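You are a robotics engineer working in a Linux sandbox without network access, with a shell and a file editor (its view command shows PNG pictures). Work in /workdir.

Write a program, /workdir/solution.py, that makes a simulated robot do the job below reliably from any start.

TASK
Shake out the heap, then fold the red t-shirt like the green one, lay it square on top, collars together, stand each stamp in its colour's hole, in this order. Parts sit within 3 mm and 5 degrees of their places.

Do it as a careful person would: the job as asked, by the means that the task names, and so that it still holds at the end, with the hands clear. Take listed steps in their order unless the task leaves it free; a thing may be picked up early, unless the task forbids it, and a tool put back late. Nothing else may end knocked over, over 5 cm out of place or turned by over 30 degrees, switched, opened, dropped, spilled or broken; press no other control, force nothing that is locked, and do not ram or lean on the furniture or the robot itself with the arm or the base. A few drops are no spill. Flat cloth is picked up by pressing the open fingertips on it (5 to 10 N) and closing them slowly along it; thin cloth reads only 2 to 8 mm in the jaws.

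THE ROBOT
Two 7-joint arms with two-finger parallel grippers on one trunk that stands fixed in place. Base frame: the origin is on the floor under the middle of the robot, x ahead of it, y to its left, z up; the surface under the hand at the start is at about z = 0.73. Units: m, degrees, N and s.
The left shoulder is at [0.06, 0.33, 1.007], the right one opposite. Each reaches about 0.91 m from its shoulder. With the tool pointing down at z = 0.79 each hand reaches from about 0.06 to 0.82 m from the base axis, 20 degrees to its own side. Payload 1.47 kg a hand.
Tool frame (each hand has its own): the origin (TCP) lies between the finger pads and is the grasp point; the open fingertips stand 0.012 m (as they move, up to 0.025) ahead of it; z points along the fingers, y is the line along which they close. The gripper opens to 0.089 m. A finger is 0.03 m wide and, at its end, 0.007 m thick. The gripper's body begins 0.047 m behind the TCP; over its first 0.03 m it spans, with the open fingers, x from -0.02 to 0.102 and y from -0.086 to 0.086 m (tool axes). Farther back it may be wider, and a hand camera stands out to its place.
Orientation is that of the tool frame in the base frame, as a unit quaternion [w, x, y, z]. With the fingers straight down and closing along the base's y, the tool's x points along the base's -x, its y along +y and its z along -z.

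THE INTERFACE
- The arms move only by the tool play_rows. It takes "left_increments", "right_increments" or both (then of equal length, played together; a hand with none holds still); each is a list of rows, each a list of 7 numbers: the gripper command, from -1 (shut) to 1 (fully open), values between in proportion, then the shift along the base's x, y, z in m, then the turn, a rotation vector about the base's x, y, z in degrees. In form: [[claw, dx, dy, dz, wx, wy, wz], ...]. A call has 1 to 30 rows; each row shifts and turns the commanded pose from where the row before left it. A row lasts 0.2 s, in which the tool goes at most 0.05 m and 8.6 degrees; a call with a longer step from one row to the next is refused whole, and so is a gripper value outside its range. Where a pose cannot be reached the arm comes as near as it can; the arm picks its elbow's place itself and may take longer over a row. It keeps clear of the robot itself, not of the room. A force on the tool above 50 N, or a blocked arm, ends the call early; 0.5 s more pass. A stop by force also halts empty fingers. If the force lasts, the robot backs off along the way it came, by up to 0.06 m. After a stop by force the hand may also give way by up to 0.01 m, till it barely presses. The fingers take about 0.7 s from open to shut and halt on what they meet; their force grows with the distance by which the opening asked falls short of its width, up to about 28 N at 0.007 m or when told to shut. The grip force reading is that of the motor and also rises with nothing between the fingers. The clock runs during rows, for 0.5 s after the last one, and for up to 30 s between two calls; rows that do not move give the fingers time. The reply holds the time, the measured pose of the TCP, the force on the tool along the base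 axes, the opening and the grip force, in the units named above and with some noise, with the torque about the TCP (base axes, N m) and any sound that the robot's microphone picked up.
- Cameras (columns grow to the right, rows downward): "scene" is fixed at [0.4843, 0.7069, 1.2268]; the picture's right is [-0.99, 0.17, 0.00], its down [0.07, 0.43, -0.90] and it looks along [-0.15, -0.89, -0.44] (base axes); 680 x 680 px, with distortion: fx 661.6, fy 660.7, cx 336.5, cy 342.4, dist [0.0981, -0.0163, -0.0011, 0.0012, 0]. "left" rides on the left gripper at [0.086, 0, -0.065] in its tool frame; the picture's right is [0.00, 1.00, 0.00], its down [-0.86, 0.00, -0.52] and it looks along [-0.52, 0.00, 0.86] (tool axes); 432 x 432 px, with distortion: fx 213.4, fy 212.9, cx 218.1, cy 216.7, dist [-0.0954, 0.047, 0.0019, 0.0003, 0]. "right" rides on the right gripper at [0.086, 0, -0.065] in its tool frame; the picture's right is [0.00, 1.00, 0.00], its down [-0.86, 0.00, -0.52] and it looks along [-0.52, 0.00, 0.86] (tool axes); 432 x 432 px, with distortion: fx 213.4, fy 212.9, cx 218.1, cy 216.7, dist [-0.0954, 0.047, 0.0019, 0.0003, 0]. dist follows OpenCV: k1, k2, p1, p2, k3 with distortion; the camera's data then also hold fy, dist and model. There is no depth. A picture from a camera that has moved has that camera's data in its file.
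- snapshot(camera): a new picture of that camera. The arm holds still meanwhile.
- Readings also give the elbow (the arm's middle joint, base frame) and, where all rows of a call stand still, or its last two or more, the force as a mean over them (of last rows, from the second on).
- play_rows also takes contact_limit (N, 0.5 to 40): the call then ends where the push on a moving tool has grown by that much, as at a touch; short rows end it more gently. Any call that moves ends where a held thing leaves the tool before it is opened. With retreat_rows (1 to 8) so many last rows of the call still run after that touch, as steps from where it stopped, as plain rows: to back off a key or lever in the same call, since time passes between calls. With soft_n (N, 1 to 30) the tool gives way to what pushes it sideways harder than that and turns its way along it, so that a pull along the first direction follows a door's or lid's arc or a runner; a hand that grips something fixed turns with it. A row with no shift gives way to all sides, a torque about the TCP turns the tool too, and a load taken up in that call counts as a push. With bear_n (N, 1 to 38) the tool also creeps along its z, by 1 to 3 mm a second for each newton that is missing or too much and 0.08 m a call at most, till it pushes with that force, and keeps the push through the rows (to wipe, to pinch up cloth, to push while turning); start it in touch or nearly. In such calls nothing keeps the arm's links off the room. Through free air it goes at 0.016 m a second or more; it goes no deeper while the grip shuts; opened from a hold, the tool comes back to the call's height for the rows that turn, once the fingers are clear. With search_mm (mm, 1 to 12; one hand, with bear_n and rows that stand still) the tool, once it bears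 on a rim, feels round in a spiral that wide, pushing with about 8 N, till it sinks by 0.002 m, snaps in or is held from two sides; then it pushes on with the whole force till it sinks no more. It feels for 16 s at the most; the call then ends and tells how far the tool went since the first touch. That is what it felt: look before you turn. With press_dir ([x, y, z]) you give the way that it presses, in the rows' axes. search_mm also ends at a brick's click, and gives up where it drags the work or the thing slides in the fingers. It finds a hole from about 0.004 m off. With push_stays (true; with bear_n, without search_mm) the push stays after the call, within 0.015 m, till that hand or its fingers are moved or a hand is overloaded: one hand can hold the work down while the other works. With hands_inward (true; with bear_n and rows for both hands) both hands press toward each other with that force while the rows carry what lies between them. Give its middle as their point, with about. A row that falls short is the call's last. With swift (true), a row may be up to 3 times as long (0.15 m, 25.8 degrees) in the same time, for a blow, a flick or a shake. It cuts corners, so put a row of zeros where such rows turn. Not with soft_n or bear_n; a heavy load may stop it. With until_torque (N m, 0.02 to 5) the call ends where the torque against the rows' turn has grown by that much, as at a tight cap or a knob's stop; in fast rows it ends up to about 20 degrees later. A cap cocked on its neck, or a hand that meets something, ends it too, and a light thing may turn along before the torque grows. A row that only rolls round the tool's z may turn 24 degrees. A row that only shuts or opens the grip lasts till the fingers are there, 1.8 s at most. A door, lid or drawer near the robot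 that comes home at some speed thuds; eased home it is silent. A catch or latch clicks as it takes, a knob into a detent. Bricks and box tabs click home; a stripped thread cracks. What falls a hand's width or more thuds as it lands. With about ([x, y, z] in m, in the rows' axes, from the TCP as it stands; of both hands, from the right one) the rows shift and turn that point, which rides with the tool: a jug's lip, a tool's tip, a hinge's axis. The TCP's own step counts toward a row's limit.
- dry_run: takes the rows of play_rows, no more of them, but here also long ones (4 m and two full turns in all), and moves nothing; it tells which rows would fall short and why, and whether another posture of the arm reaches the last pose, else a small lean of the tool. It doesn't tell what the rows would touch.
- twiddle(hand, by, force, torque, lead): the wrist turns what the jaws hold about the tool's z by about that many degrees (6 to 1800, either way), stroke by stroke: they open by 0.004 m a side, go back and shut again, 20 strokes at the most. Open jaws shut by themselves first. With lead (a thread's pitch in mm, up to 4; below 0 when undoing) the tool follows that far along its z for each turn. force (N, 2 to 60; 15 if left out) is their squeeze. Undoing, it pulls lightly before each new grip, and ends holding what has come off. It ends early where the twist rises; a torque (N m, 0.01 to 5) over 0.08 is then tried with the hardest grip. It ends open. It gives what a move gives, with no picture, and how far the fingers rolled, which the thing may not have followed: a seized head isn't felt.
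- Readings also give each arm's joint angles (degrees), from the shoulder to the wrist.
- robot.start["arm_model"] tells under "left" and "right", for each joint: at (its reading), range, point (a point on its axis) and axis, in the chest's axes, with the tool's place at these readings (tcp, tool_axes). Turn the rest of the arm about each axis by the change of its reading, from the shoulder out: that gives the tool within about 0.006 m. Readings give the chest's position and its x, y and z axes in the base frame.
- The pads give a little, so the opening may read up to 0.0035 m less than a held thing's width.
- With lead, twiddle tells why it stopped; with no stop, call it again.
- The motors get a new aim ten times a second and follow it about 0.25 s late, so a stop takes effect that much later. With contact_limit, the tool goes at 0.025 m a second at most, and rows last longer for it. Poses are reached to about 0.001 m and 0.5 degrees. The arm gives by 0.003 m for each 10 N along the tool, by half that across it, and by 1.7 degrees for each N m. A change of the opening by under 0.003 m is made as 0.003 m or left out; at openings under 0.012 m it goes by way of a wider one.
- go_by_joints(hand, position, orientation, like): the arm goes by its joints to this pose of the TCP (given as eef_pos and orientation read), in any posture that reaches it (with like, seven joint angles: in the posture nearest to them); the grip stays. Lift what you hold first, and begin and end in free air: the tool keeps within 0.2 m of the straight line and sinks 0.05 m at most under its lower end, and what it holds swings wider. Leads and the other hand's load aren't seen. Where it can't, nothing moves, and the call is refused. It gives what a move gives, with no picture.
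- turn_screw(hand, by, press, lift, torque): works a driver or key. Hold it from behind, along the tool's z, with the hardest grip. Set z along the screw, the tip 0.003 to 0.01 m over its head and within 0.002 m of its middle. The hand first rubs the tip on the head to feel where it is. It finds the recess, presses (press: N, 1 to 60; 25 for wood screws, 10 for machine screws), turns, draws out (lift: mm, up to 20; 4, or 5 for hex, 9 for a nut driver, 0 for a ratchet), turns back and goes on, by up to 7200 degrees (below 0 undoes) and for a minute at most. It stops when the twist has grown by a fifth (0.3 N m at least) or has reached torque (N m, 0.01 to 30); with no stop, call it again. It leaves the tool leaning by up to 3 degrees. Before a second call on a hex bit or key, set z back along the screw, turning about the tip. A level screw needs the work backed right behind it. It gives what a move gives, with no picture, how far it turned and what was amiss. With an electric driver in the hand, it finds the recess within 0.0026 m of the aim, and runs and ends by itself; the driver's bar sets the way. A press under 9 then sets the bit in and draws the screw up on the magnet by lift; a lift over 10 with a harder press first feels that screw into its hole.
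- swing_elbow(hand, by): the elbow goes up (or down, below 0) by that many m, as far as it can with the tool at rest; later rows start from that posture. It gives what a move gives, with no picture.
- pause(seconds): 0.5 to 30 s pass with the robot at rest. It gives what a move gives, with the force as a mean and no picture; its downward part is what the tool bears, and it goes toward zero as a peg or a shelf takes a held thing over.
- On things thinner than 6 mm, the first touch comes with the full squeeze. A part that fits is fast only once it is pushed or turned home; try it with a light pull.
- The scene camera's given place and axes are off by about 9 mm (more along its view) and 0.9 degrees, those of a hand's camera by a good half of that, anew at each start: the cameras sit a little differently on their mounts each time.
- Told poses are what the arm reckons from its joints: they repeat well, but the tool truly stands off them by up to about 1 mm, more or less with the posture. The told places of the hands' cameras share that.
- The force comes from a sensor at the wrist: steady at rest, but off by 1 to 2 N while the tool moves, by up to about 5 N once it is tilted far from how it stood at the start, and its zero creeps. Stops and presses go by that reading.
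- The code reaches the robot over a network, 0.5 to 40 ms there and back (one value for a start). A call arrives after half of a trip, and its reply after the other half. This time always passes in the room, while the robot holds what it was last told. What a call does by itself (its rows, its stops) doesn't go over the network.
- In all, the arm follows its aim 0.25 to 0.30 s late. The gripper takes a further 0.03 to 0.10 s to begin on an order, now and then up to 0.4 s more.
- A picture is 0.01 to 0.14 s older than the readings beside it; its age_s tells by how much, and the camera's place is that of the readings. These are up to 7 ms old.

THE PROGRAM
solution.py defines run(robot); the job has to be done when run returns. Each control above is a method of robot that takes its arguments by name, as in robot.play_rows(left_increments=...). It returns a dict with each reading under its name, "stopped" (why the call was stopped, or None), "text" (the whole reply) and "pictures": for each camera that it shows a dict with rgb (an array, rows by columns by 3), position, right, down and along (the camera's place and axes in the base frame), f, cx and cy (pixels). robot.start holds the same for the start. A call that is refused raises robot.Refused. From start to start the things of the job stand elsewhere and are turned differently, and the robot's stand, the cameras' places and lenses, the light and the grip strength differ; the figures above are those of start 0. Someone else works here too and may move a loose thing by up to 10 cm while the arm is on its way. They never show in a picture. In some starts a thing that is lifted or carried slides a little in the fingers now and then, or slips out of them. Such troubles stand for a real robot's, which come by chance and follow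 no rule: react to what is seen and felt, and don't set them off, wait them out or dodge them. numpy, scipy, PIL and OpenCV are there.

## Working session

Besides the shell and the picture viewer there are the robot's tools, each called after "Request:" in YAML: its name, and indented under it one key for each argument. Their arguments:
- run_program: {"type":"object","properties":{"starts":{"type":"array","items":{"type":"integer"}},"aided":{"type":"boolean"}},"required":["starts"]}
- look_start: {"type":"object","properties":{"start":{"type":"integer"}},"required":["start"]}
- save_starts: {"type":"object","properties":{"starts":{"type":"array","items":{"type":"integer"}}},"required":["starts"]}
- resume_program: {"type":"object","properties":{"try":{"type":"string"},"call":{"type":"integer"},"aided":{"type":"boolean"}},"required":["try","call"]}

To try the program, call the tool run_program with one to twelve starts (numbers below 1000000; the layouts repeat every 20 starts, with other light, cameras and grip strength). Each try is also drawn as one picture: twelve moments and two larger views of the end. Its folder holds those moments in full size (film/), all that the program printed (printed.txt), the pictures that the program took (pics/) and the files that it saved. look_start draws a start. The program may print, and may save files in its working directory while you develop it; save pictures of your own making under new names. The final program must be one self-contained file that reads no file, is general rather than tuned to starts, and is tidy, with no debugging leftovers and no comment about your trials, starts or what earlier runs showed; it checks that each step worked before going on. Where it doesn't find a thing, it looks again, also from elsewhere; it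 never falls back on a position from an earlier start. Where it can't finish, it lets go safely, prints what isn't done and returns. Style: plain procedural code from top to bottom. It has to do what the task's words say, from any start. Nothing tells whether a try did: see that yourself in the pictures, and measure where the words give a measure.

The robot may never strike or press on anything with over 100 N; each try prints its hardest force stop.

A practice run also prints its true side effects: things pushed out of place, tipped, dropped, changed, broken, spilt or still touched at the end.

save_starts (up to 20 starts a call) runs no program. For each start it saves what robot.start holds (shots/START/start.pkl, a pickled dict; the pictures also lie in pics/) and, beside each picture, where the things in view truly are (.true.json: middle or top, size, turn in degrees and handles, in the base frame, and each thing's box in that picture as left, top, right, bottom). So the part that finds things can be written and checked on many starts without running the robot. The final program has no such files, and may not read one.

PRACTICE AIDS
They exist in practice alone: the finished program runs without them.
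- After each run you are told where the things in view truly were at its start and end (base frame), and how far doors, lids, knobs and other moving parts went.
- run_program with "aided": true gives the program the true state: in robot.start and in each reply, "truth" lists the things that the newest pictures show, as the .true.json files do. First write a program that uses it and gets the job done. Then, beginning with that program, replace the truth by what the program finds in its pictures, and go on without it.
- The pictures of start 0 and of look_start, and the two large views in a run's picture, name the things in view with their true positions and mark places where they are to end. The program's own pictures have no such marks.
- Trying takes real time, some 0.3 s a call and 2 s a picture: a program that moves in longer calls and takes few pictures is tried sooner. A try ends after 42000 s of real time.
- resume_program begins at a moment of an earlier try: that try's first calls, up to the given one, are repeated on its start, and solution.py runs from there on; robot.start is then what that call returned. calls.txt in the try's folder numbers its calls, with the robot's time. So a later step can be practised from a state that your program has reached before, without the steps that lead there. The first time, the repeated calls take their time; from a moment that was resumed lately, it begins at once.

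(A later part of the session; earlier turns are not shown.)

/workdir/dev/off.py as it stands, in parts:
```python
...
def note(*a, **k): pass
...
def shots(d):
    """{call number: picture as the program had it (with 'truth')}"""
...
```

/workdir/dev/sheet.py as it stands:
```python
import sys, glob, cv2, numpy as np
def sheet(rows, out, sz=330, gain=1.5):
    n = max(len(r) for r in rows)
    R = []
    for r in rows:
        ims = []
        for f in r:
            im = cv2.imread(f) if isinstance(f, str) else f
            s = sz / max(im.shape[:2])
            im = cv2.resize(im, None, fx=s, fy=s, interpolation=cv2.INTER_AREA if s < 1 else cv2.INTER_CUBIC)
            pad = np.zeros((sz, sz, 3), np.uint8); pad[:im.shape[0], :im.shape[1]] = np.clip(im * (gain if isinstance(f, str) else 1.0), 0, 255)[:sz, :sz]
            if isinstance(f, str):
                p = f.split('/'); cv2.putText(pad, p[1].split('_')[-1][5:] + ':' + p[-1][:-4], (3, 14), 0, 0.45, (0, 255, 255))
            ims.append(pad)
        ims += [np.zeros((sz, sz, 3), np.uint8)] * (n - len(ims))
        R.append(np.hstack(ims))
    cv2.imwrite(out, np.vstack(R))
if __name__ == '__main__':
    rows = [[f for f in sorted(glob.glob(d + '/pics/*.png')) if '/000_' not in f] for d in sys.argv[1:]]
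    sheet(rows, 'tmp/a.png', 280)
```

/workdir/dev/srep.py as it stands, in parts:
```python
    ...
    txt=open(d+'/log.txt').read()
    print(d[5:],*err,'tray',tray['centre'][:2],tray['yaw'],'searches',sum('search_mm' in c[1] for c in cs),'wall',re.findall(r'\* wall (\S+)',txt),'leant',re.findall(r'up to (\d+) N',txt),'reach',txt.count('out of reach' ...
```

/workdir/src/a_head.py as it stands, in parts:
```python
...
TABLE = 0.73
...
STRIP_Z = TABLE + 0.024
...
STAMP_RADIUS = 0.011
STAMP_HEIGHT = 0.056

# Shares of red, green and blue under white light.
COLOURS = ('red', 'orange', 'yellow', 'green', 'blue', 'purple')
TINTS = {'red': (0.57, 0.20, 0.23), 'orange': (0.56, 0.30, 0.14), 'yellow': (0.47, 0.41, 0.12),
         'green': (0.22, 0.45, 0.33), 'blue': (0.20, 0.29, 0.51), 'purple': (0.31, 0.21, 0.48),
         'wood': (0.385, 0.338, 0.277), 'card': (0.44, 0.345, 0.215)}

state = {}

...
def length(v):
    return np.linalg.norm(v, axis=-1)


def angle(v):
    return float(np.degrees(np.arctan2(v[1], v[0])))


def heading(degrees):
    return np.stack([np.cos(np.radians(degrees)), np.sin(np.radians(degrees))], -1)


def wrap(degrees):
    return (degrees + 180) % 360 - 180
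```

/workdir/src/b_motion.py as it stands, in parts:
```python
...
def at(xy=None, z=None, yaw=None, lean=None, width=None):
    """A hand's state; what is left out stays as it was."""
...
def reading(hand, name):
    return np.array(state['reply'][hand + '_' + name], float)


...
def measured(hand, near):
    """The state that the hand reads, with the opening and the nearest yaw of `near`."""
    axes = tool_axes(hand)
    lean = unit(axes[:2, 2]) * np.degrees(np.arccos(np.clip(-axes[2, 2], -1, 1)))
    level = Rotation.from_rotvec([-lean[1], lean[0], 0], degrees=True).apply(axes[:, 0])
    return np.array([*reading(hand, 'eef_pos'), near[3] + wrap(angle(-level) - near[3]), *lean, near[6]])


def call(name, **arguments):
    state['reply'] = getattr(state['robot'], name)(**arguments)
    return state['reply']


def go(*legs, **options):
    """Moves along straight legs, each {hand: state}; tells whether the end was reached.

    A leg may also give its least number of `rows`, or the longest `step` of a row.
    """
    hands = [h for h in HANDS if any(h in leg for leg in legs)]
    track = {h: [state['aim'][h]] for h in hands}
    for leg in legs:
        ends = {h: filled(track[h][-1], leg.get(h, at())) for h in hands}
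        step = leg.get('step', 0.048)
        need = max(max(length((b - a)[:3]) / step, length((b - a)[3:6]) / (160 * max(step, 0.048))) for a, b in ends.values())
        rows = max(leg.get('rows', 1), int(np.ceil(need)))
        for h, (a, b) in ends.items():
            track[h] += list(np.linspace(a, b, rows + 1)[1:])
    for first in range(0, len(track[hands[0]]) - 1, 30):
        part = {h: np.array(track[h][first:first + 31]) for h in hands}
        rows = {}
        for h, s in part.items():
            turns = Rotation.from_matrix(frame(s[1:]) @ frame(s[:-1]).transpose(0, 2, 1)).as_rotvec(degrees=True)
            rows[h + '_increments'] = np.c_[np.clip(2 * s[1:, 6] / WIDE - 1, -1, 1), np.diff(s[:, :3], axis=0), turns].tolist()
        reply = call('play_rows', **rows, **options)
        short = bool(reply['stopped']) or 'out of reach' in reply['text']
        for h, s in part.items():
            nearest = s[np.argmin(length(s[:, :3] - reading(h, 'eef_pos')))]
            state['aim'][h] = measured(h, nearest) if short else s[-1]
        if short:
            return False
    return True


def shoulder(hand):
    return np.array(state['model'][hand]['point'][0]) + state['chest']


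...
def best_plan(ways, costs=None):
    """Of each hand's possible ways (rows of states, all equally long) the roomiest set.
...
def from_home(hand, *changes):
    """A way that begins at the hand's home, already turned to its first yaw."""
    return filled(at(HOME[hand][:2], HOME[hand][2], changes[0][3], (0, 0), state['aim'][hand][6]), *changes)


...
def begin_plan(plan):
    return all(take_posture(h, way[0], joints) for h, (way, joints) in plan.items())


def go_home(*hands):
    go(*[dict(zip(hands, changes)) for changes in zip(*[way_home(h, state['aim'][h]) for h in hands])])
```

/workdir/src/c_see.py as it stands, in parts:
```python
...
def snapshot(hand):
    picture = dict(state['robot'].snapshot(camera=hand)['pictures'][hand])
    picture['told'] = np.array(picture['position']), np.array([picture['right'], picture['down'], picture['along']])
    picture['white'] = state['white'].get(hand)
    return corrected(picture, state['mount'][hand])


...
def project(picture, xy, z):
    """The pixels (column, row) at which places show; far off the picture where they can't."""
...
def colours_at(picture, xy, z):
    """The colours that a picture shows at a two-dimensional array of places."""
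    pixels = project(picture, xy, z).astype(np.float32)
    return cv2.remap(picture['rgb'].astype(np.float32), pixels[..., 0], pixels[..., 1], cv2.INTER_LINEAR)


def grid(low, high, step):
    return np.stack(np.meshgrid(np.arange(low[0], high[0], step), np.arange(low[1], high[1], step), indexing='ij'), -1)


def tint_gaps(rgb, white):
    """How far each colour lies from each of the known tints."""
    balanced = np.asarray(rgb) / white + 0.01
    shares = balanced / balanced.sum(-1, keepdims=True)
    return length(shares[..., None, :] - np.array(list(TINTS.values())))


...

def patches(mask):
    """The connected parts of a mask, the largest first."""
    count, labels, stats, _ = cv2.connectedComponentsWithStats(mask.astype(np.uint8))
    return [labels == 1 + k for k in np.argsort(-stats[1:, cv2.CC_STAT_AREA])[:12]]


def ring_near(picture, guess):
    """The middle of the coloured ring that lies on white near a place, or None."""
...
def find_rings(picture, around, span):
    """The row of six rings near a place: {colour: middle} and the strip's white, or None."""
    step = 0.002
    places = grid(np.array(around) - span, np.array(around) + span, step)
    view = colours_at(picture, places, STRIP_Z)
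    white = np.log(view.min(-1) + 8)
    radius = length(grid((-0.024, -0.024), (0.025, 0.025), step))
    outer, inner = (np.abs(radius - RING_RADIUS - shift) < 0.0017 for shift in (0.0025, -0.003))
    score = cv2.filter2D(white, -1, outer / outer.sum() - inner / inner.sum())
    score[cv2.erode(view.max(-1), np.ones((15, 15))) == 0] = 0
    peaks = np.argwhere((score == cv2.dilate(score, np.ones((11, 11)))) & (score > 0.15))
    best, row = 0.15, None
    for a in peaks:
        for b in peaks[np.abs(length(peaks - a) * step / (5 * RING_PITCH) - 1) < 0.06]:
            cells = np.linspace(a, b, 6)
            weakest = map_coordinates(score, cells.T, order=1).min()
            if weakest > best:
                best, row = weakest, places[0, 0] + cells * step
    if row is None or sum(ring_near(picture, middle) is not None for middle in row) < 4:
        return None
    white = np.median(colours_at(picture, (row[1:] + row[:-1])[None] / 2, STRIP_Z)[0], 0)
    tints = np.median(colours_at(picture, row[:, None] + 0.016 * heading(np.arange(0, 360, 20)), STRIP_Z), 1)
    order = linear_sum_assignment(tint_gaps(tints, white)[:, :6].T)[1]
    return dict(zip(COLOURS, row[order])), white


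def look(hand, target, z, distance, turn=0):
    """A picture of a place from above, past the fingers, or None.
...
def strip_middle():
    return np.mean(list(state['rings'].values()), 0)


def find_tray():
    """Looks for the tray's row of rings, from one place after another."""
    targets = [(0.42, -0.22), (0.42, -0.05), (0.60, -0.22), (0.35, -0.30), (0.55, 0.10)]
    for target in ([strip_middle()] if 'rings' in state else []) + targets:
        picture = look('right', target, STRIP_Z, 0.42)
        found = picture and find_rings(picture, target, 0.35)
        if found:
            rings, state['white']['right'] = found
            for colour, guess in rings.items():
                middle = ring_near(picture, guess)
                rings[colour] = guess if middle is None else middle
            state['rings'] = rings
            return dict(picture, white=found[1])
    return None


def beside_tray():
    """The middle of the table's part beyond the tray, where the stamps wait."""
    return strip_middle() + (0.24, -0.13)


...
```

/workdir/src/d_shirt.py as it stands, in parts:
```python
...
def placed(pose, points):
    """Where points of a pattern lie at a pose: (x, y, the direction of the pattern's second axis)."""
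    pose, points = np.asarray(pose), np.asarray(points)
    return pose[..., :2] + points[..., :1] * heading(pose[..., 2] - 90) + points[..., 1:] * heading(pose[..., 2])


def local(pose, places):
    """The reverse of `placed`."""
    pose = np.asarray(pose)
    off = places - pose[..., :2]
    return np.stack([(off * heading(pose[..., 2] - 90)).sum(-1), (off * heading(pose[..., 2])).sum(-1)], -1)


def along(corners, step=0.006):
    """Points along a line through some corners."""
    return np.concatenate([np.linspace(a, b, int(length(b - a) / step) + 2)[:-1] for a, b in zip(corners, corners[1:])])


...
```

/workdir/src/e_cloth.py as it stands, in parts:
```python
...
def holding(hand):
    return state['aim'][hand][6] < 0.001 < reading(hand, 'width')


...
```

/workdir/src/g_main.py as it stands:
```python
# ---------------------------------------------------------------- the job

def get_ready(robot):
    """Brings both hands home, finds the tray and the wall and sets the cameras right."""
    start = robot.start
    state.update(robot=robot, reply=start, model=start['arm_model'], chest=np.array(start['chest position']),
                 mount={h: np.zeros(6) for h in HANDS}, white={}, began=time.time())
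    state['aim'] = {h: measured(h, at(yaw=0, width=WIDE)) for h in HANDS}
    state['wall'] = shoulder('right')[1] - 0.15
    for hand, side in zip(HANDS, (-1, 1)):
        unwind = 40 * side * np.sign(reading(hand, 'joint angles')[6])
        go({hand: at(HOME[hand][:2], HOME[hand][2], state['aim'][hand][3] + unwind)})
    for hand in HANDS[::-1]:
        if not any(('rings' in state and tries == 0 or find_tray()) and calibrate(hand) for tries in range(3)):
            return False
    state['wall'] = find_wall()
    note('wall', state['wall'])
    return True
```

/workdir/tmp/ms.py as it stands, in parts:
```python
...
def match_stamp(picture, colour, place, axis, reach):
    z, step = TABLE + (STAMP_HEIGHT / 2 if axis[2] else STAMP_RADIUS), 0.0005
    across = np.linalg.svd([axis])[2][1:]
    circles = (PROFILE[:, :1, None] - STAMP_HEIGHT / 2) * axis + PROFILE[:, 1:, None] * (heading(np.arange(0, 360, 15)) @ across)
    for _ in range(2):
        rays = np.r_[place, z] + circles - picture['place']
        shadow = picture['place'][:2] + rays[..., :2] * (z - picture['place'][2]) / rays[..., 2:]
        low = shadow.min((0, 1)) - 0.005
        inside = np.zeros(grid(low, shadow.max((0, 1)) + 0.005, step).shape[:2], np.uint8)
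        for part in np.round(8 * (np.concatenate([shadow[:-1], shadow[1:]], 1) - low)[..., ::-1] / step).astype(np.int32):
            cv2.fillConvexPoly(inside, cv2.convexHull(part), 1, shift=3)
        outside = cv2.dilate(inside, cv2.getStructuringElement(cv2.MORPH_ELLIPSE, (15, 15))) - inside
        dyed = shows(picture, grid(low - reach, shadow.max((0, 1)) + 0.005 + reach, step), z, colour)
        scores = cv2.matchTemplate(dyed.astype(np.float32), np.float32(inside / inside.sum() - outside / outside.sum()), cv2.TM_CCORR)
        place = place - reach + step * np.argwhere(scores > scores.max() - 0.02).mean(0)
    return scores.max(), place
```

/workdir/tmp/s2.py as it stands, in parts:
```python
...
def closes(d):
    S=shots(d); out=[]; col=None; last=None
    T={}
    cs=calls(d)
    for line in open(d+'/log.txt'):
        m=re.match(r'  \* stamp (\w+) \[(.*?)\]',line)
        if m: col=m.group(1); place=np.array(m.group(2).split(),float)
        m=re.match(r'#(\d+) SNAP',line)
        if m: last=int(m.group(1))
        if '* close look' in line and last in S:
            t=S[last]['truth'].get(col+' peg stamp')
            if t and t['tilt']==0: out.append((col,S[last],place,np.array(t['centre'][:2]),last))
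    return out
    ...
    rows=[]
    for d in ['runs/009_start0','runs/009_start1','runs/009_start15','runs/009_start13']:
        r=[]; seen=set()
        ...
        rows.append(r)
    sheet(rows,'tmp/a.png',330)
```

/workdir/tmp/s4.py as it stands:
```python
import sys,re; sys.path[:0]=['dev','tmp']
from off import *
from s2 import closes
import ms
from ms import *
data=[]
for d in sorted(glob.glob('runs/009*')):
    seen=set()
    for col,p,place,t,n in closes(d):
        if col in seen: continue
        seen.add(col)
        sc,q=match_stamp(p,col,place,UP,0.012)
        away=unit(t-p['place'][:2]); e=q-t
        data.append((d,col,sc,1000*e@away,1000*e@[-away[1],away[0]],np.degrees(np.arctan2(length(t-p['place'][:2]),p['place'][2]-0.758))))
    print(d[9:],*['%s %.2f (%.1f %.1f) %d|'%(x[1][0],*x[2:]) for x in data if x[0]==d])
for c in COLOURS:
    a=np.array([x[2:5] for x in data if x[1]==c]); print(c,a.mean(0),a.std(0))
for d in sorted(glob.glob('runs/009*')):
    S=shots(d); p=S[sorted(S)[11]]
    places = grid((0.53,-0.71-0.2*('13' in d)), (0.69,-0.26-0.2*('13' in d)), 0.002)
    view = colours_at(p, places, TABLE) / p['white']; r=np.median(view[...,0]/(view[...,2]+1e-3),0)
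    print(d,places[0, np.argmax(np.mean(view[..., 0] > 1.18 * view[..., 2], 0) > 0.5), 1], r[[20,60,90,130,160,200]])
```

```bash
cd /workdir && cat > tmp/s5.py <<'E'
import sys,re; sys.path[:0]=['dev','tmp']
from off import *
from s2 import closes
rows=[]
W=np.array(TINTS['wood'])
for d in ['runs/009_start0','runs/009_start7','runs/009_start9','runs/009_start13']:
    r=[];r2=[]; seen=set()
    for col,p,place,t,n in closes(d):
        if col in seen: continue
        seen.add(col)
        c=project(p,t,TABLE+0.028).astype(int)
        rgb=p['rgb'][c[1]-45:c[1]+45,c[0]-45:c[0]+45].astype(float)
        b=rgb/p['white']+0.01; sh=b/b.sum(-1,keepdims=True)
        v=np.array(TINTS[col])-W
        pr=(sh-W)@v/(v@v)
        lab=tint_gaps(rgb,p['white']).argmin(-1)==COLOURS.index(col)
        im=np.stack([np.clip(pr,0,1)*255]*3,-1).astype(np.uint8); im[...,2]=lab*200
        r.append(cv2.resize(im,None,fx=3,fy=3,interpolation=cv2.INTER_NEAREST))
        print(d[9:],col,sh[20,45].round(2),sh[35,45].round(2),sh[62,45].round(2),sh[30,10].round(2),p['white'])
    rows.append(r)
sheet(rows,'tmp/a.png',270)
E
python3 tmp/s5.py
```

```text
start0 purple [0.37 0.27 0.35] [0.34 0.23 0.43] [0.32 0.24 0.44] [0.39 0.34 0.27] [135.625  127.4697 111.2734]
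start0 blue [0.41 0.34 0.25] [0.28 0.3  0.43] [0.27 0.31 0.42] [0.38 0.33 0.28] [135.625  127.4697 111.2734]
start0 green [0.4  0.34 0.26] [0.29 0.44 0.27] [0.28 0.38 0.34] [0.38 0.34 0.28] [135.625  127.4697 111.2734]
start0 yellow [0.49 0.37 0.14] [0.5  0.41 0.1 ] [0.45 0.38 0.17] [0.38 0.34 0.28] [135.625  127.4697 111.2734]
start0 orange [0.42 0.33 0.25] [0.6  0.3  0.09] [0.52 0.3  0.17] [0.38 0.34 0.28] [135.625  127.4697 111.2734]
start0 red [0.41 0.34 0.26] [0.63 0.2  0.17] [0.54 0.22 0.24] [0.38 0.34 0.28] [135.625  127.4697 111.2734]
start7 purple [0.36 0.33 0.32] [0.32 0.22 0.45] [0.32 0.23 0.45] [0.39 0.33 0.28] [131.2383 125.5938 113.0742]
start7 blue [0.4  0.31 0.29] [0.25 0.31 0.44] [0.27 0.31 0.42] [0.38 0.34 0.29] [131.2383 125.5938 113.0742]
start7 green [0.35 0.38 0.27] [0.26 0.44 0.3 ] [0.26 0.4  0.34] [0.37 0.34 0.28] [131.2383 125.5938 113.0742]
start7 yellow [0.49 0.41 0.1 ] [0.49 0.41 0.11] [0.49 0.4  0.1 ] [0.39 0.34 0.27] [131.2383 125.5938 113.0742]
start7 orange [0.57 0.31 0.13] [0.56 0.31 0.12] [0.51 0.3  0.19] [0.38 0.34 0.28] [131.2383 125.5938 113.0742]
start7 red [0.44 0.3  0.26] [0.63 0.19 0.18] [0.53 0.22 0.25] [0.38 0.34 0.28] [131.2383 125.5938 113.0742]
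start9 purple [0.37 0.23 0.4 ] [0.36 0.22 0.42] [0.32 0.25 0.43] [0.37 0.34 0.29] [120.2715 117.1445 105.2266]
start9 blue [0.25 0.3  0.45] [0.23 0.29 0.48] [0.25 0.3  0.45] [0.38 0.34 0.28] [120.2715 117.1445 105.2266]
start9 green [0.38 0.37 0.25] [0.28 0.44 0.27] [0.28 0.37 0.34] [0.38 0.33 0.29] [120.2715 117.1445 105.2266]
start9 yellow [0.43 0.36 0.21] [0.5 0.4 0.1] [0.44 0.38 0.18] [0.38 0.34 0.28] [120.2715 117.1445 105.2266]
start9 orange [0.49 0.32 0.18] [0.6 0.3 0.1] [0.45 0.3  0.25] [0.38 0.34 0.28] [120.2715 117.1445 105.2266]
start9 red [0.57 0.24 0.18] [0.62 0.2  0.18] [0.51 0.23 0.26] [0.38 0.33 0.28] [120.2715 117.1445 105.2266]
start13 purple [0.36 0.2  0.43] [0.35 0.22 0.43] [0.34 0.23 0.43] [0.36 0.34 0.3 ] [124.8203 119.5469 108.2188]
start13 blue [0.28 0.29 0.42] [0.27 0.3  0.43] [0.25 0.31 0.45] [0.38 0.34 0.28] [124.8203 119.5469 108.2188]
start13 green [0.3  0.46 0.24] [0.27 0.45 0.28] [0.26 0.42 0.32] [0.38 0.33 0.29] [124.8203 119.5469 108.2188]
start13 yellow [0.47 0.39 0.14] [0.49 0.4  0.1 ] [0.47 0.4  0.13] [0.39 0.34 0.27] [124.8203 119.5469 108.2188]
start13 orange [0.47 0.32 0.21] [0.59 0.29 0.11] [0.49 0.3  0.22] [0.38 0.34 0.29] [124.8203 119.5469 108.2188]
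start13 red [0.5  0.27 0.23] [0.62 0.2  0.18] [0.55 0.22 0.23] [0.38 0.33 0.29] [124.8203 119.5469 108.2188]
```

View /workdir/tmp/a.png

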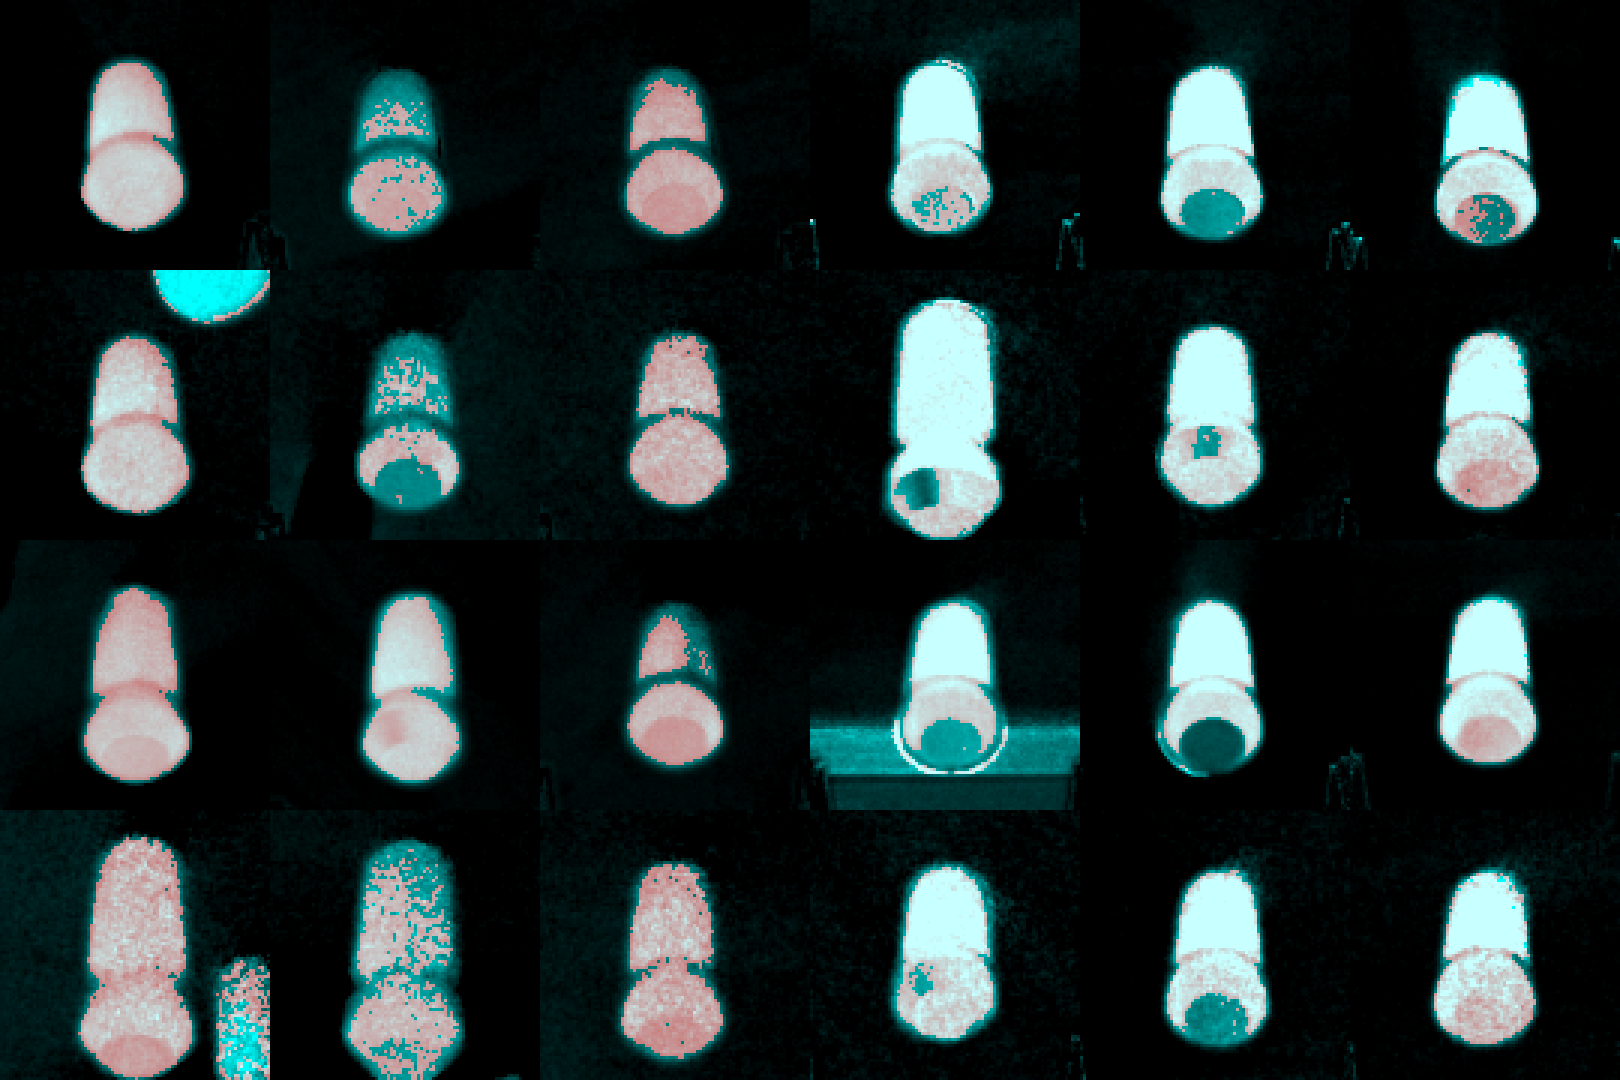

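```bash
cd /workdir && python3 - <<'E'
s=open('src/a_head.py').read()
a=s.index("# Shares of red"); b=s.index("state = {}")
s=s[:a]+'''# Shares of red, green and blue under white light.
COLOURS = ('red', 'orange', 'yellow', 'green', 'blue', 'purple')
TINTS = np.array([(0.58, 0.20, 0.22), (0.56, 0.30, 0.14), (0.48, 0.40, 0.12), (0.25, 0.44, 0.31), (0.23, 0.30, 0.47), (0.33, 0.22, 0.45)])
WOOD = np.array([0.383, 0.338, 0.279])

'''+s[b:]
open('src/a_head.py','w').write(s)
s=open('src/c_see.py').read()
a=s.index("def tint_gaps"); b=s.index("def patches")
s=s[:a]+'''def leanings(rgb, white):
    """How far each colour departs from the table's toward each of the six tints."""
    balanced = np.asarray(rgb) / white + 0.01
    return (balanced / balanced.sum(-1, keepdims=True) - WOOD) @ (TINTS - WOOD).T / length(TINTS - WOOD)


def dye(picture, places, z, colour):
    """How strongly (0 to 1) a picture shows a colour at each of the places."""
    toward = leanings(colours_at(picture, places, z), picture['white'])
    own = toward[..., COLOURS.index(colour)]
    return np.clip(own / 0.1 - 0.5, 0, 1) * (own > 0.97 * toward.max(-1))


def shows(picture, places, z, colour):
    return dye(picture, places, z, colour) > 0.55


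'''+s[b:]
s=s.replace("linear_sum_assignment(tint_gaps(tints, white)[:, :6].T)[1]","linear_sum_assignment(leanings(tints, white).T, maximize=True)[1]")
open('src/c_see.py','w').write(s)
E
sed -i 's/dyed = shows(/dyed = dye(/' tmp/ms.py; sed -i '/^for d in sorted(glob.glob(.runs\/009\*.)):$/{x;s/^/x/;/xx/{x;Q};x}' tmp/s4.py; python3 tmp/s4.py
```

```text
start0 p 0.89 (1.0 -1.9) 31| b 0.85 (3.4 -2.8) 30| g 0.64 (3.3 -2.0) 30| y 0.85 (1.1 -2.5) 31| o 0.84 (2.6 -2.3) 30| r 0.84 (5.4 -0.5) 29|
start1 p 0.91 (2.0 -1.6) 31| b 0.90 (2.4 -0.5) 39| g 0.75 (2.9 -0.8) 30| y 0.85 (1.8 -0.6) 46| o 0.87 (2.2 -0.5) 30| r 0.91 (2.1 -0.3) 31|
start10 p 0.88 (3.7 1.7) 39| b 0.89 (3.9 -0.8) 30| g 0.71 (3.2 0.6) 31| y 0.87 (1.7 -0.3) 40| o 0.89 (2.4 0.5) 32| r 0.93 (2.6 0.5) 32|
start13 p 0.88 (2.3 -0.1) 46| b 0.90 (3.0 -0.6) 45| g 0.67 (2.3 -1.2) 38| y 0.88 (-0.1 -0.8) 31| o 0.87 (1.1 0.1) 31| r 0.93 (1.8 -0.4) 31|
start15 p 0.71 (2.0 -0.1) 38| b 0.90 (2.1 -0.0) 40| g 0.70 (1.0 -0.7) 32| y 0.89 (0.7 -0.1) 32| o 0.84 (0.6 -0.1) 32| r 0.94 (0.5 0.3) 32|
start2 p 0.91 (2.3 -0.2) 37| b 0.88 (2.7 -0.1) 29| g 0.65 (3.1 0.3) 29| y 0.86 (1.7 -0.9) 30| o 0.87 (2.0 1.0) 29| r 0.92 (2.1 0.2) 30|
start4 p 0.84 (0.7 1.3) 38| b 0.87 (4.0 0.8) 37| g 0.73 (3.1 1.1) 29| y 0.87 (2.3 -0.0) 37| o 0.91 (2.7 1.0) 30| r 0.92 (3.0 1.1) 30|
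start5 p 0.91 (3.2 -0.6) 30| b 0.92 (2.6 -0.8) 37| g 0.73 (3.0 0.7) 31| y 0.82 (2.7 -0.0) 30| o 0.89 (2.9 0.6) 30| r 0.93 (2.8 0.6) 30|
start6 p 0.90 (1.8 -1.2) 29| b 0.89 (3.0 -0.4) 29| g 0.75 (2.3 -0.4) 29| y 0.88 (1.0 -0.6) 37| o 0.87 (1.9 -0.1) 30| r 0.93 (2.4 -0.3) 30|
start7 p 0.89 (3.3 -0.9) 31| b 0.87 (2.9 0.6) 32| g 0.74 (2.1 0.6) 32| y 0.86 (1.5 -0.8) 47| o 0.91 (0.7 -2.0) 34| r 0.93 (2.1 0.1) 32|
start8 p 0.89 (-0.4 0.6) 43| b 0.82 (1.1 1.3) 18| g 0.74 (0.8 1.7) 35| y 0.86 (2.2 1.3) 42| o 0.81 (-0.7 1.8) 35|
start9 p 0.87 (1.8 -0.5) 38| b 0.92 (1.6 1.1) 38| g 0.60 (1.0 -0.8) 30| y 0.61 (-2.0 0.4) 31| o 0.62 (-2.9 -1.8) 31| r 0.93 (0.2 0.2) 31|
red [0.9183 2.2885 0.1386] [0.0242 1.306  0.4516]
orange [ 0.849   1.3135 -0.1497] [0.0735 1.6252 1.2255]
yellow [ 0.8419  1.2162 -0.4149] [0.0723 1.2277 0.8636]
green [ 0.7     2.359  -0.0724] [0.048  0.8867 1.0175]
blue [ 0.8835  2.7278 -0.2026] [0.027  0.8293 1.0554]
purple [ 0.8721  1.9732 -0.2953] [0.0535 1.1057 1.0283]
```

```bash
cd /workdir && cat > src/f_stamps.py <<'E'


# ---------------------------------------------------------------- the stamps
#
# A stamp is (place, axis): where its middle is, and the direction from its foot to its knob.

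PROFILE = np.array([(0.003, 0.0105), (0.036, 0.011), (0.040, 0.009), (0.046, 0.011), (0.051, 0.011), (0.057, 0.0065)])
UP = np.array([0, 0, 1.0])
CARRY_Z = TABLE + 0.13
STANDING_Z = TABLE + 0.052
LYING_Z = TABLE + 0.027


def match_stamp(picture, colour, place, axis):
    """How well a picture shows a stamp with this axis near a place, and just where."""
    z, step, reach = TABLE + (STAMP_HEIGHT / 2 if axis[2] else STAMP_RADIUS), 0.0005, 0.012
    circle = heading(np.arange(0, 360, 15)) @ np.linalg.svd([axis])[2][1:]
    surface = (PROFILE[:, :1, None] - STAMP_HEIGHT / 2) * axis + PROFILE[:, 1:, None] * circle
    for _ in range(2):
        rays = np.r_[place, z] + surface - picture['place']
        shadow = picture['place'][:2] + rays[..., :2] * (z - picture['place'][2]) / rays[..., 2:]
        low, high = shadow.min((0, 1)) - 0.005, shadow.max((0, 1)) + 0.005
        inside = np.zeros(grid(low, high, step).shape[:2], np.uint8)
        for part in np.round(8 * (np.concatenate([shadow[:-1], shadow[1:]], 1) - low)[..., ::-1] / step).astype(np.int32):
            cv2.fillConvexPoly(inside, cv2.convexHull(part), 1, shift=3)
        outside = cv2.dilate(inside, cv2.getStructuringElement(cv2.MORPH_ELLIPSE, (15, 15))) - inside
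        view = dye(picture, grid(low - reach, high + reach, step), z, colour)
        scores = cv2.matchTemplate(np.float32(view), np.float32(inside / inside.sum() - outside / outside.sum()), cv2.TM_CCORR)
        place = place - reach + step * np.argwhere(scores > scores.max() - 0.02).mean(0)
    return scores.max(), place, axis


def stamp_in(picture, colour, around, span):
    """The stamp of a colour that stands or lies near a place; or None."""
    places = grid(np.array(around) - span, np.array(around) + span, CELL)
    matches = []
    for patch in patches(shows(picture, places, TABLE + 0.02, colour)):
        points = places[patch]
        on_strip = np.all(np.abs(local(tray_pose(), points.mean(0)) - (-0.117, 0)) < (0.015, 0.14))
        if 0.0002 < len(points) * CELL ** 2 < 0.003 and not on_strip:
            line = np.r_[np.linalg.eigh(np.cov(points.T))[1][:, 1], 0]
            matches += [match_stamp(picture, colour, points.mean(0), axis) for axis in (UP, line, -line)]
    best = max(matches, key=lambda match: match[0] + 0.03 * match[2][2], default=(0,))
    note('match', colour, [round(float(m[0]), 2) for m in matches])
    return best[1:] if best[0] > 0.4 else None


def find_stamps(colours):
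    """The stamps of these colours that are on the table."""
    found = {}
    for shift in ((0, 0), (0, 0.14), (0.08, -0.08), (-0.2, 0.3), (0.12, 0.3)):
        picture = look('right', beside_tray() + shift, TABLE, 0.42)
        for colour in colours if picture else ():
            found[colour] = found.get(colour) or stamp_in(picture, colour, beside_tray() + shift, 0.25)
        if all(map(found.get, colours)):
            break
    return {colour: stamp for colour, stamp in found.items() if stamp}


def in_its_hole(picture, colour):
    knob = state['rings'][colour] + np.array([0.003, 0.007])[:, None, None] * heading(np.arange(0, 360, 20))
    return np.mean(dye(picture, knob, TABLE + 0.055, colour) > 0.2) > 0.85


def sight_in():
    """Takes out what is left of the right camera's offset, from a ring as seen from two opposite sides."""
    hole, row = state['rings']['yellow'], tray_pose()[2]
    ways = [from_home('right', at(hole, CARRY_Z - 0.02, yaw), at(yaw=yaw + turn)) for yaw in (row, row + 180) for turn in (-180, 180)]
    room, plan = best_plan({'right': ways})
    sightings = []
    if room > 0 and begin_plan(plan):
        for s in plan['right'][0][1:]:
            picture = go({'right': s}, {'rows': 2}) and snapshot('right')
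            sightings.append(ring_near(picture, hole) if picture else None)
        note('sight in', room, sightings)
        if all(seen is not None for seen in sightings):
            state['mount']['right'][:3] += picture['axes'] @ np.r_[(sightings[0] - sightings[1]) / 2, 0]
    go_home('right')


def crowding(place, yaw, half_width, obstacles):
    """The cost of how near the open fingers come to other things."""
    beyond = np.abs(local((*place, yaw), obstacles)) - (half_width, 0.017)
    return 3 * max(0.012 - length(np.maximum(beyond, 0)).min(initial=1), 0)


def stamp_way(place, low, yaw, tilt, width, goal, goal_low, goal_yaw, goal_tilt):
    """Home, over the stamp, at it, over it again, over the goal and at the goal."""
    goal_yaw = yaw + wrap(goal_yaw - yaw)
    return from_home('right', at(place, CARRY_Z, yaw, tilt * heading(yaw), width), at(z=low), at(z=CARRY_Z),
                     at(goal, None, goal_yaw, goal_tilt * heading(goal_yaw)), at(z=goal_low))


def take_stamp(colour, stamp, ways, costs):
    """Grips a stamp and carries it over the goal of the best of the ways; gives that way, or None."""
    costs = [cost + 2e-5 * abs(way[-1, 3] - way[0, 3]) for way, cost in zip(ways, costs)]
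    room, plan = best_plan({'right': ways}, {'right': costs})
    way = plan['right'][0]
    note('stamp', colour, stamp, room, way[1], way[-1], plan['right'][1].round())
    if room < -0.01 or not begin_plan(plan) or not go({'right': way[1]}, {'right': at(z=way[2, 2] + 0.05)}, {'rows': 2}):
        return None
    seen = stamp_in(snapshot('right'), colour, stamp[0], 0.06)
    note('close look', seen)
    if seen is None or length(seen[0] - stamp[0]) > 0.012 or seen[1] @ stamp[1] < 0.97:
        return None
    way[1:4, :2] += seen[0] - stamp[0]
    if go({'right': at(way[2, :2])}, {'right': way[2], 'step': 0.02}, contact_limit=5) and go({'right': at(width=0)}):
        carry = [{'right': np.r_[s[:6], 0], 'step': 0.035} for s in way[3:5]]
        if abs(reading('right', 'width') - 2 * STAMP_RADIUS) < 0.005 or abs(reading('right', 'width') - STAMP_HEIGHT) < 0.005:
            if go(*carry, {'rows': 2}) and holding('right'):
                return way
    if holding('right'):
        put_back(way)
    return None


def lower_stamp(z):
    """Lowers the held stamp till it touches; gives how far over the expected height the hand then is."""
    go({'right': at(z=z + 0.03)})
    go({'right': at(z=z - 0.008), 'step': 0.005}, contact_limit=3)
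    return reading('right', 'eef_pos')[2] - z


def release_stamp():
    go({'right': at(width=reading('right', 'width') + 0.016), 'rows': 3}, {'rows': 2}, {'right': at(z=CARRY_Z), 'step': 0.03})


def put_back(way):
    if go({'right': at(z=CARRY_Z)}, {'right': np.r_[way[3, :6], 0], 'step': 0.035}) or holding('right'):
        lower_stamp(way[2, 2])
    release_stamp()


def raise_stamp(colour, stamp, obstacles):
    """Brings a fallen stamp a step on: to the free table with its knob toward the arm, and there upright."""
    place, line = stamp[0], angle(stamp[1])
    free = placed(tray_pose(), (-0.27, 0.14))
    inward_yaw = angle(shoulder('right')[:2] - free)
    if length(place - free) < 0.06 and abs(wrap(line - inward_yaw)) < 30:
        ways = [stamp_way(place + 0.011 * heading(line), LYING_Z, line, -60, 0.04, free - 0.08 * heading(tray_pose()[2]), TABLE + 0.039, line + turn, 30)
                for turn in range(-150, 180, 30)]
        costs = [0] * len(ways)
    else:
        obstacles = np.r_[obstacles, placed(tray_pose(), along(0.145 * np.array([(1, 1), (1, -1), (-1, -1), (-1, 1), (1, 1)])))]
        grips = [(place + shift * heading(line + turn), line + turn, width, tilt) for turn, width in ((0, 0.036), (180, 0.036), (90, 0.072), (-90, 0.072))
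                 for shift in (0, -0.008, 0.008) for tilt in (0, -15, 15)]
        ways = [stamp_way(spot, LYING_Z + 2e-4 * abs(tilt), yaw, tilt, width, free, LYING_Z, yaw - line + inward_yaw, tilt) for spot, yaw, width, tilt in grips]
        costs = [crowding(spot, yaw, width / 2 + 0.015, obstacles) + 0.2 * width + 0.3 * length(spot - place) + 2e-4 * abs(tilt) for spot, yaw, width, tilt in grips]
    way = take_stamp(colour, stamp, ways, costs)
    if way is not None:
        note('set down', lower_stamp(way[-1, 2]))
        release_stamp()


def seat_stamp(colour, stamp, obstacles):
    """Stands an upright stamp in its hole; tells whether it went straight in."""
    hole, row = state['rings'][colour], tray_pose()[2]
    grips = [(yaw, tilt, end) for yaw in range(0, 360, 15) for tilt in (0, -12, 12, -24, 24) for end in (row, row + 180)]
    ways = [stamp_way(stamp[0], STANDING_Z, yaw, tilt, 0.044, hole, STANDING_Z + 0.004, end, tilt) for yaw, tilt, end in grips]
    way = take_stamp(colour, stamp, ways, [crowding(stamp[0], yaw, 0.036, obstacles) + 2e-4 * abs(tilt) for yaw, tilt, _ in grips])
    if way is None:
        return False
    picture = snapshot('right')
    seen = ring_near(picture, hole)
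    note('hole', hole, seen)
    if seen is None or shows(picture, seen + 0.016 * heading(np.arange(0, 360, 20))[None], STRIP_Z, colour).mean() < 0.5:
        put_back(way)
        return False
    state['rings'] = {name: ring + seen - hole for name, ring in state['rings'].items()}
    go({'right': at(seen, way[-1, 2] + 0.03)}, {'rows': 2})
    note('off', reading('right', 'eef_pos')[:2] - seen)
    go({'right': at(2 * seen - reading('right', 'eef_pos')[:2])})
    over = lower_stamp(way[-1, 2])
    note('depth', over)
    straight_in = over < 0.004
    if not straight_in:
        search = {'search_mm': 6} if over > 0.016 else {}
        call('play_rows', right_increments=[[-1, 0, 0, 0, 0, 0, 0]] * 6, bear_n=8, press_dir=[0, 0, -1], **search)
        state['aim']['right'] = measured('right', state['aim']['right'])
        over = reading('right', 'eef_pos')[2] - way[-1, 2]
        note('depth', over)
    if over > 0.008:
        put_back(way)
    else:
        release_stamp()
    return straight_in


def stand_stamps():
    """Stands the stamps in their holes, from the near end of the row on; gives the colours that are still out."""
    missing = COLOURS[::-1]
    for attempt in range(16):
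        picture = find_tray()
        if picture is None:
            break
        missing = [colour for colour in COLOURS[::-1] if not in_its_hole(picture, colour)]
        stamps = find_stamps(missing) if missing else {}
        note('stamps', missing, stamps)
        if not stamps:
            break
        if attempt == 0:
            sight_in()
        order = sorted(stamps, key=lambda colour: (-stamps[colour][1][2], state['tries'].count(colour) // 2))
        for colour in order:
            stamp = stamps.pop(colour)
            circle = STAMP_RADIUS * heading(np.arange(0, 360, 30))
            obstacles = np.reshape([place + shift * axis[:2] + circle for place, axis in stamps.values() for shift in (-0.017, 0.017)], (-1, 2))
            state['tries'].append(colour)
            done = seat_stamp(colour, stamp, obstacles) if stamp[1][2] else raise_stamp(colour, stamp, obstacles)
            go_home('right')
            if not done:
                break
    return missing
E
python3 - <<'E'
s=open('/workdir/src/c_see.py').read()
s=s.replace('''def find_tray():''','''def tray_pose():
    """The tray's middle, and the direction of its row of holes from purple to red."""
    row = angle(state['rings']['red'] - state['rings']['purple'])
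    return np.r_[strip_middle() + 0.117 * heading(row - 90), row]


def find_tray():''')
open('/workdir/src/c_see.py','w').write(s)
s=open('/workdir/src/g_main.py').read()
s=s.replace("white={}, began","white={}, tries=[], began")
s="\n\n"+s if not s.startswith("\n") else s
open('/workdir/src/g_main.py','w').write(s)
E
cat > tmp/s6.py <<'E'
import sys,re; sys.path[:0]=['dev','tmp']
import off
from off import *
off.note=lambda *a: log.append(a)
for d in sorted(glob.glob('runs/009*'))+['runs/007_start5']:
    S=shots(d); ks=sorted(S)
    far=[k for k in ks if S[k]['place'][2]>1.1 and S[k]['place'][0]>0.55 and S[k]['cam']=='right' and S[k]['white'] is not None]
    for k in (far[1],far[-1]):
        p=S[k]; state['rings']=p['rings']; out=[]
        t0=time.time()
        for c in COLOURS:
            log=[]
            s=stamp_in(p,c,beside_tray(),0.25); t=p['truth'].get(c+' peg stamp')
            if t is None or t['centre'][0]<0.5: out.append('%s in:%s %s'%(c[0],in_its_hole(p,c), 'FALSE' if s else '')); continue
            out.append('%s %s'%(c[0],log[0][2])+(' NONE' if s is None else ' %d%s'%(1000*length(s[0]-t['centre'][:2]),'' if (s[1][2]==1)==(t['tilt']==0) else ' WRONG'))+(' L%d'%t['yaw'] if t['tilt'] else ''))
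        print(d[9:],k,*out,'%.1fs'%(time.time()-t0),sep='|')
E
python3 tmp/s6.py
```

```text
start0|53|r [0.89, 0.45, 0.46] 2|o [0.89, 0.61, 0.59] 2|y [0.79, 0.4, 0.4] 1|g [0.67, 0.34, 0.34] 3|b [0.84, 0.46, 0.47] 1|p [0.86, 0.4, 0.4] 2|0.2s
start0|102|r [0.89, 0.46, 0.47] 1|o [0.86, 0.4, 0.4, 0.11, 0.16, 0.16, 0.06, 0.14, 0.14] 2|y [0.79, 0.52, 0.52, 0.11, 0.15, 0.15] 0|g [0.65, 0.34, 0.34] 2|b [0.84, 0.66, 0.66] 1|p in:True |0.3s
start1|53|r [0.9, 0.57, 0.56] 1|o [0.86, 0.46, 0.45] 1|y [0.81, 0.55, 0.56] 1|g [0.65, 0.36, 0.36] 1|b [0.87, 0.47, 0.48] 0|p [0.86, 0.37, 0.37] 1|0.2s
start1|94|r [0.88, 0.36, 0.36] 0|o [0.85, 0.43, 0.42] 1|y [0.8, 0.68, 0.69] 2|g [0.74, 0.33, 0.34] 1|b [0.86, 0.61, 0.62] 1|p in:True |0.2s
start10|53|r [0.86, 0.37, 0.37] 2|o [0.85, 0.55, 0.54] 1|y [0.82, 0.51, 0.52] 1|g [0.56, 0.33, 0.33] 1|b [0.83, 0.42, 0.42] 3|p [0.81, 0.42, 0.42] 2|0.2s
start10|57|r [0.86, 0.45, 0.45] 2|o [0.81, 0.36, 0.37] 1|y [0.79, 0.63, 0.63] 2|g [0.7, 0.3, 0.3] 2|b [0.83, 0.59, 0.6] 4|p [0.81, 0.45, 0.44] 3|0.2s
start13|74|r [0.89, 0.49, 0.49] 0|o [0.86, 0.55, 0.54] 0|y [0.78, 0.48, 0.49] 0|g [0.68, 0.34, 0.35] 1|b [0.85, 0.41, 0.41] 1|p in:True |0.2s
start13|82|r [0.89, 0.48, 0.48] 0|o [0.86, 0.54, 0.53] 0|y [0.77, 0.5, 0.5] 0|g [0.69, 0.34, 0.35] 1|b [0.85, 0.41, 0.4] 2|p in:True |0.2s
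start15|77|r [0.87, 0.44, 0.43] 1|o [0.87, 0.57, 0.56] 0|y [0.2, 0.3, 0.31, 0.65, 0.37, 0.37] 0|g [0.72, 0.34, 0.34] 1|b [0.85, 0.41, 0.41] 0|p [0.83, 0.49, 0.48] 1|0.2s
start15|81|r [0.89, 0.45, 0.44] 1|o [0.86, 0.58, 0.57] 0|y [0.21, 0.31, 0.31, 0.66, 0.37, 0.37] 0|g [0.72, 0.34, 0.34] 1|b [0.85, 0.41, 0.42] 0|p [0.81, 0.47, 0.47] 2|0.2s
start2|53|r [0.88, 0.39, 0.39] 0|o [0.87, 0.56, 0.55] 0|y [0.77, 0.4, 0.4] 0|g [0.74, 0.33, 0.33] 1|b [0.84, 0.43, 0.43] 1|p [0.83, 0.52, 0.52] 2|0.2s
start2|82|r [0.88, 0.39, 0.39] 0|o [0.87, 0.56, 0.55] 0|y [0.79, 0.41, 0.41] 0|g [0.75, 0.33, 0.33] 1|b [0.85, 0.43, 0.44] 1|p in:True |0.2s
start4|53|r [0.91, 0.41, 0.43] 1|o [0.86, 0.44, 0.43] 1|y [0.81, 0.46, 0.47] 1|g [0.6, 0.29, 0.29] 2|b [0.88, 0.4, 0.4] 2|p [0.87, 0.6, 0.59] 0|0.2s
start4|95|r [0.9, 0.59, 0.61] 2|o [0.85, 0.41, 0.41] 2|y [0.81, 0.62, 0.63] 2|g [0.71, 0.37, 0.37] 2|b [0.86, 0.6, 0.61] 3|p in:True |0.2s
start5|53|r [0.89, 0.42, 0.42] 1|o [0.87, 0.52, 0.51] 2|y [0.79, 0.41, 0.42] 1|g [0.68, 0.36, 0.36] 0|b [0.86, 0.52, 0.53] 1|p [0.87, 0.35, 0.35] 1|0.2s
start5|53|r [0.89, 0.42, 0.42] 1|o [0.87, 0.52, 0.51] 2|y [0.79, 0.41, 0.42] 1|g [0.68, 0.36, 0.36] 0|b [0.86, 0.52, 0.53] 1|p [0.87, 0.35, 0.35] 1|0.2s
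start6|53|r [0.91, 0.48, 0.48] 1|o [0.89, 0.6, 0.58] 1|y [0.78, 0.46, 0.47] 0|g [0.67, 0.43, 0.42] 2|b [0.87, 0.39, 0.39] 1|p [0.85, 0.42, 0.41] 2|0.2s
start6|86|r [0.9, 0.48, 0.47] 0|o [0.89, 0.6, 0.59] 1|y [0.79, 0.47, 0.47] 0|g [0.64, 0.41, 0.4] 2|b [0.87, 0.39, 0.39] 1|p in:True |0.2s
start7|53|r [0.9, 0.43, 0.43] 0|o [0.86, 0.43, 0.43] 1|y [0.82, 0.57, 0.57] 1|g [0.59, 0.36, 0.36] 1|b [0.87, 0.36, 0.36] 1|p [0.85, 0.41, 0.4] 2|0.2s
start7|94|r [0.9, 0.51, 0.52] 1|o [0.84, 0.44, 0.44] 2|y [0.82, 0.68, 0.69] 1|g [0.78, 0.32, 0.32] 1|b [0.83, 0.48, 0.49] 2|p in:True |0.2s
start8|53|r [0.88, 0.36, 0.35] 1|o [0.88, 0.59, 0.58] 1|y [0.81, 0.51, 0.51] 2|g [0.78, 0.37, 0.37] 1|b [0.86, 0.41, 0.41] 1|p [0.85, 0.47, 0.46] 0|0.2s
start8|114|r [0.42, 0.85, 0.83] 3 L-28|o [0.86, 0.67, 0.67] 0|y [0.53, 0.68, 0.68] 2 L-58|g in:False |b [0.81, 0.54, 0.53] 2|p in:True |0.2s
start9|53|r [0.88, 0.38, 0.38] 2|o [0.76, 0.49, 0.48] 2|y [0.72, 0.39, 0.38, 0.06, 0.14, 0.14] 0|g [0.51, 0.31, 0.3] 2|b [0.86, 0.51, 0.52] 2|p [0.83, 0.43, 0.42] 1|0.2s
start9|107|r [0.9, 0.51, 0.52] 1|o [0.8, 0.39, 0.39, 0.1, 0.19, 0.19] 1|y [0.59, 0.52, 0.5, 0.35, 0.18, 0.18] 1|g [0.69, 0.33, 0.33] 0|b in:True |p in:True |0.2s
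start5|57|r [0.89, 0.6, 0.61] 3|o [0.85, 0.39, 0.39] 2|y [0.79, 0.53, 0.54] 2|g [0.69, 0.34, 0.35] 2|b [0.85, 0.68, 0.68] 3|p [0.85, 0.51, 0.51] 3|0.2s
start5|108|r [0.59, 0.84, 0.85] 2 L-26|o [0.83, 0.4, 0.39] 2|y [0.74, 0.54, 0.54] 1|g [0.7, 0.35, 0.35] 2|b [0.85, 0.69, 0.68] 3|p [0.56, 0.75, 0.77] 2 L19|0.2s
```

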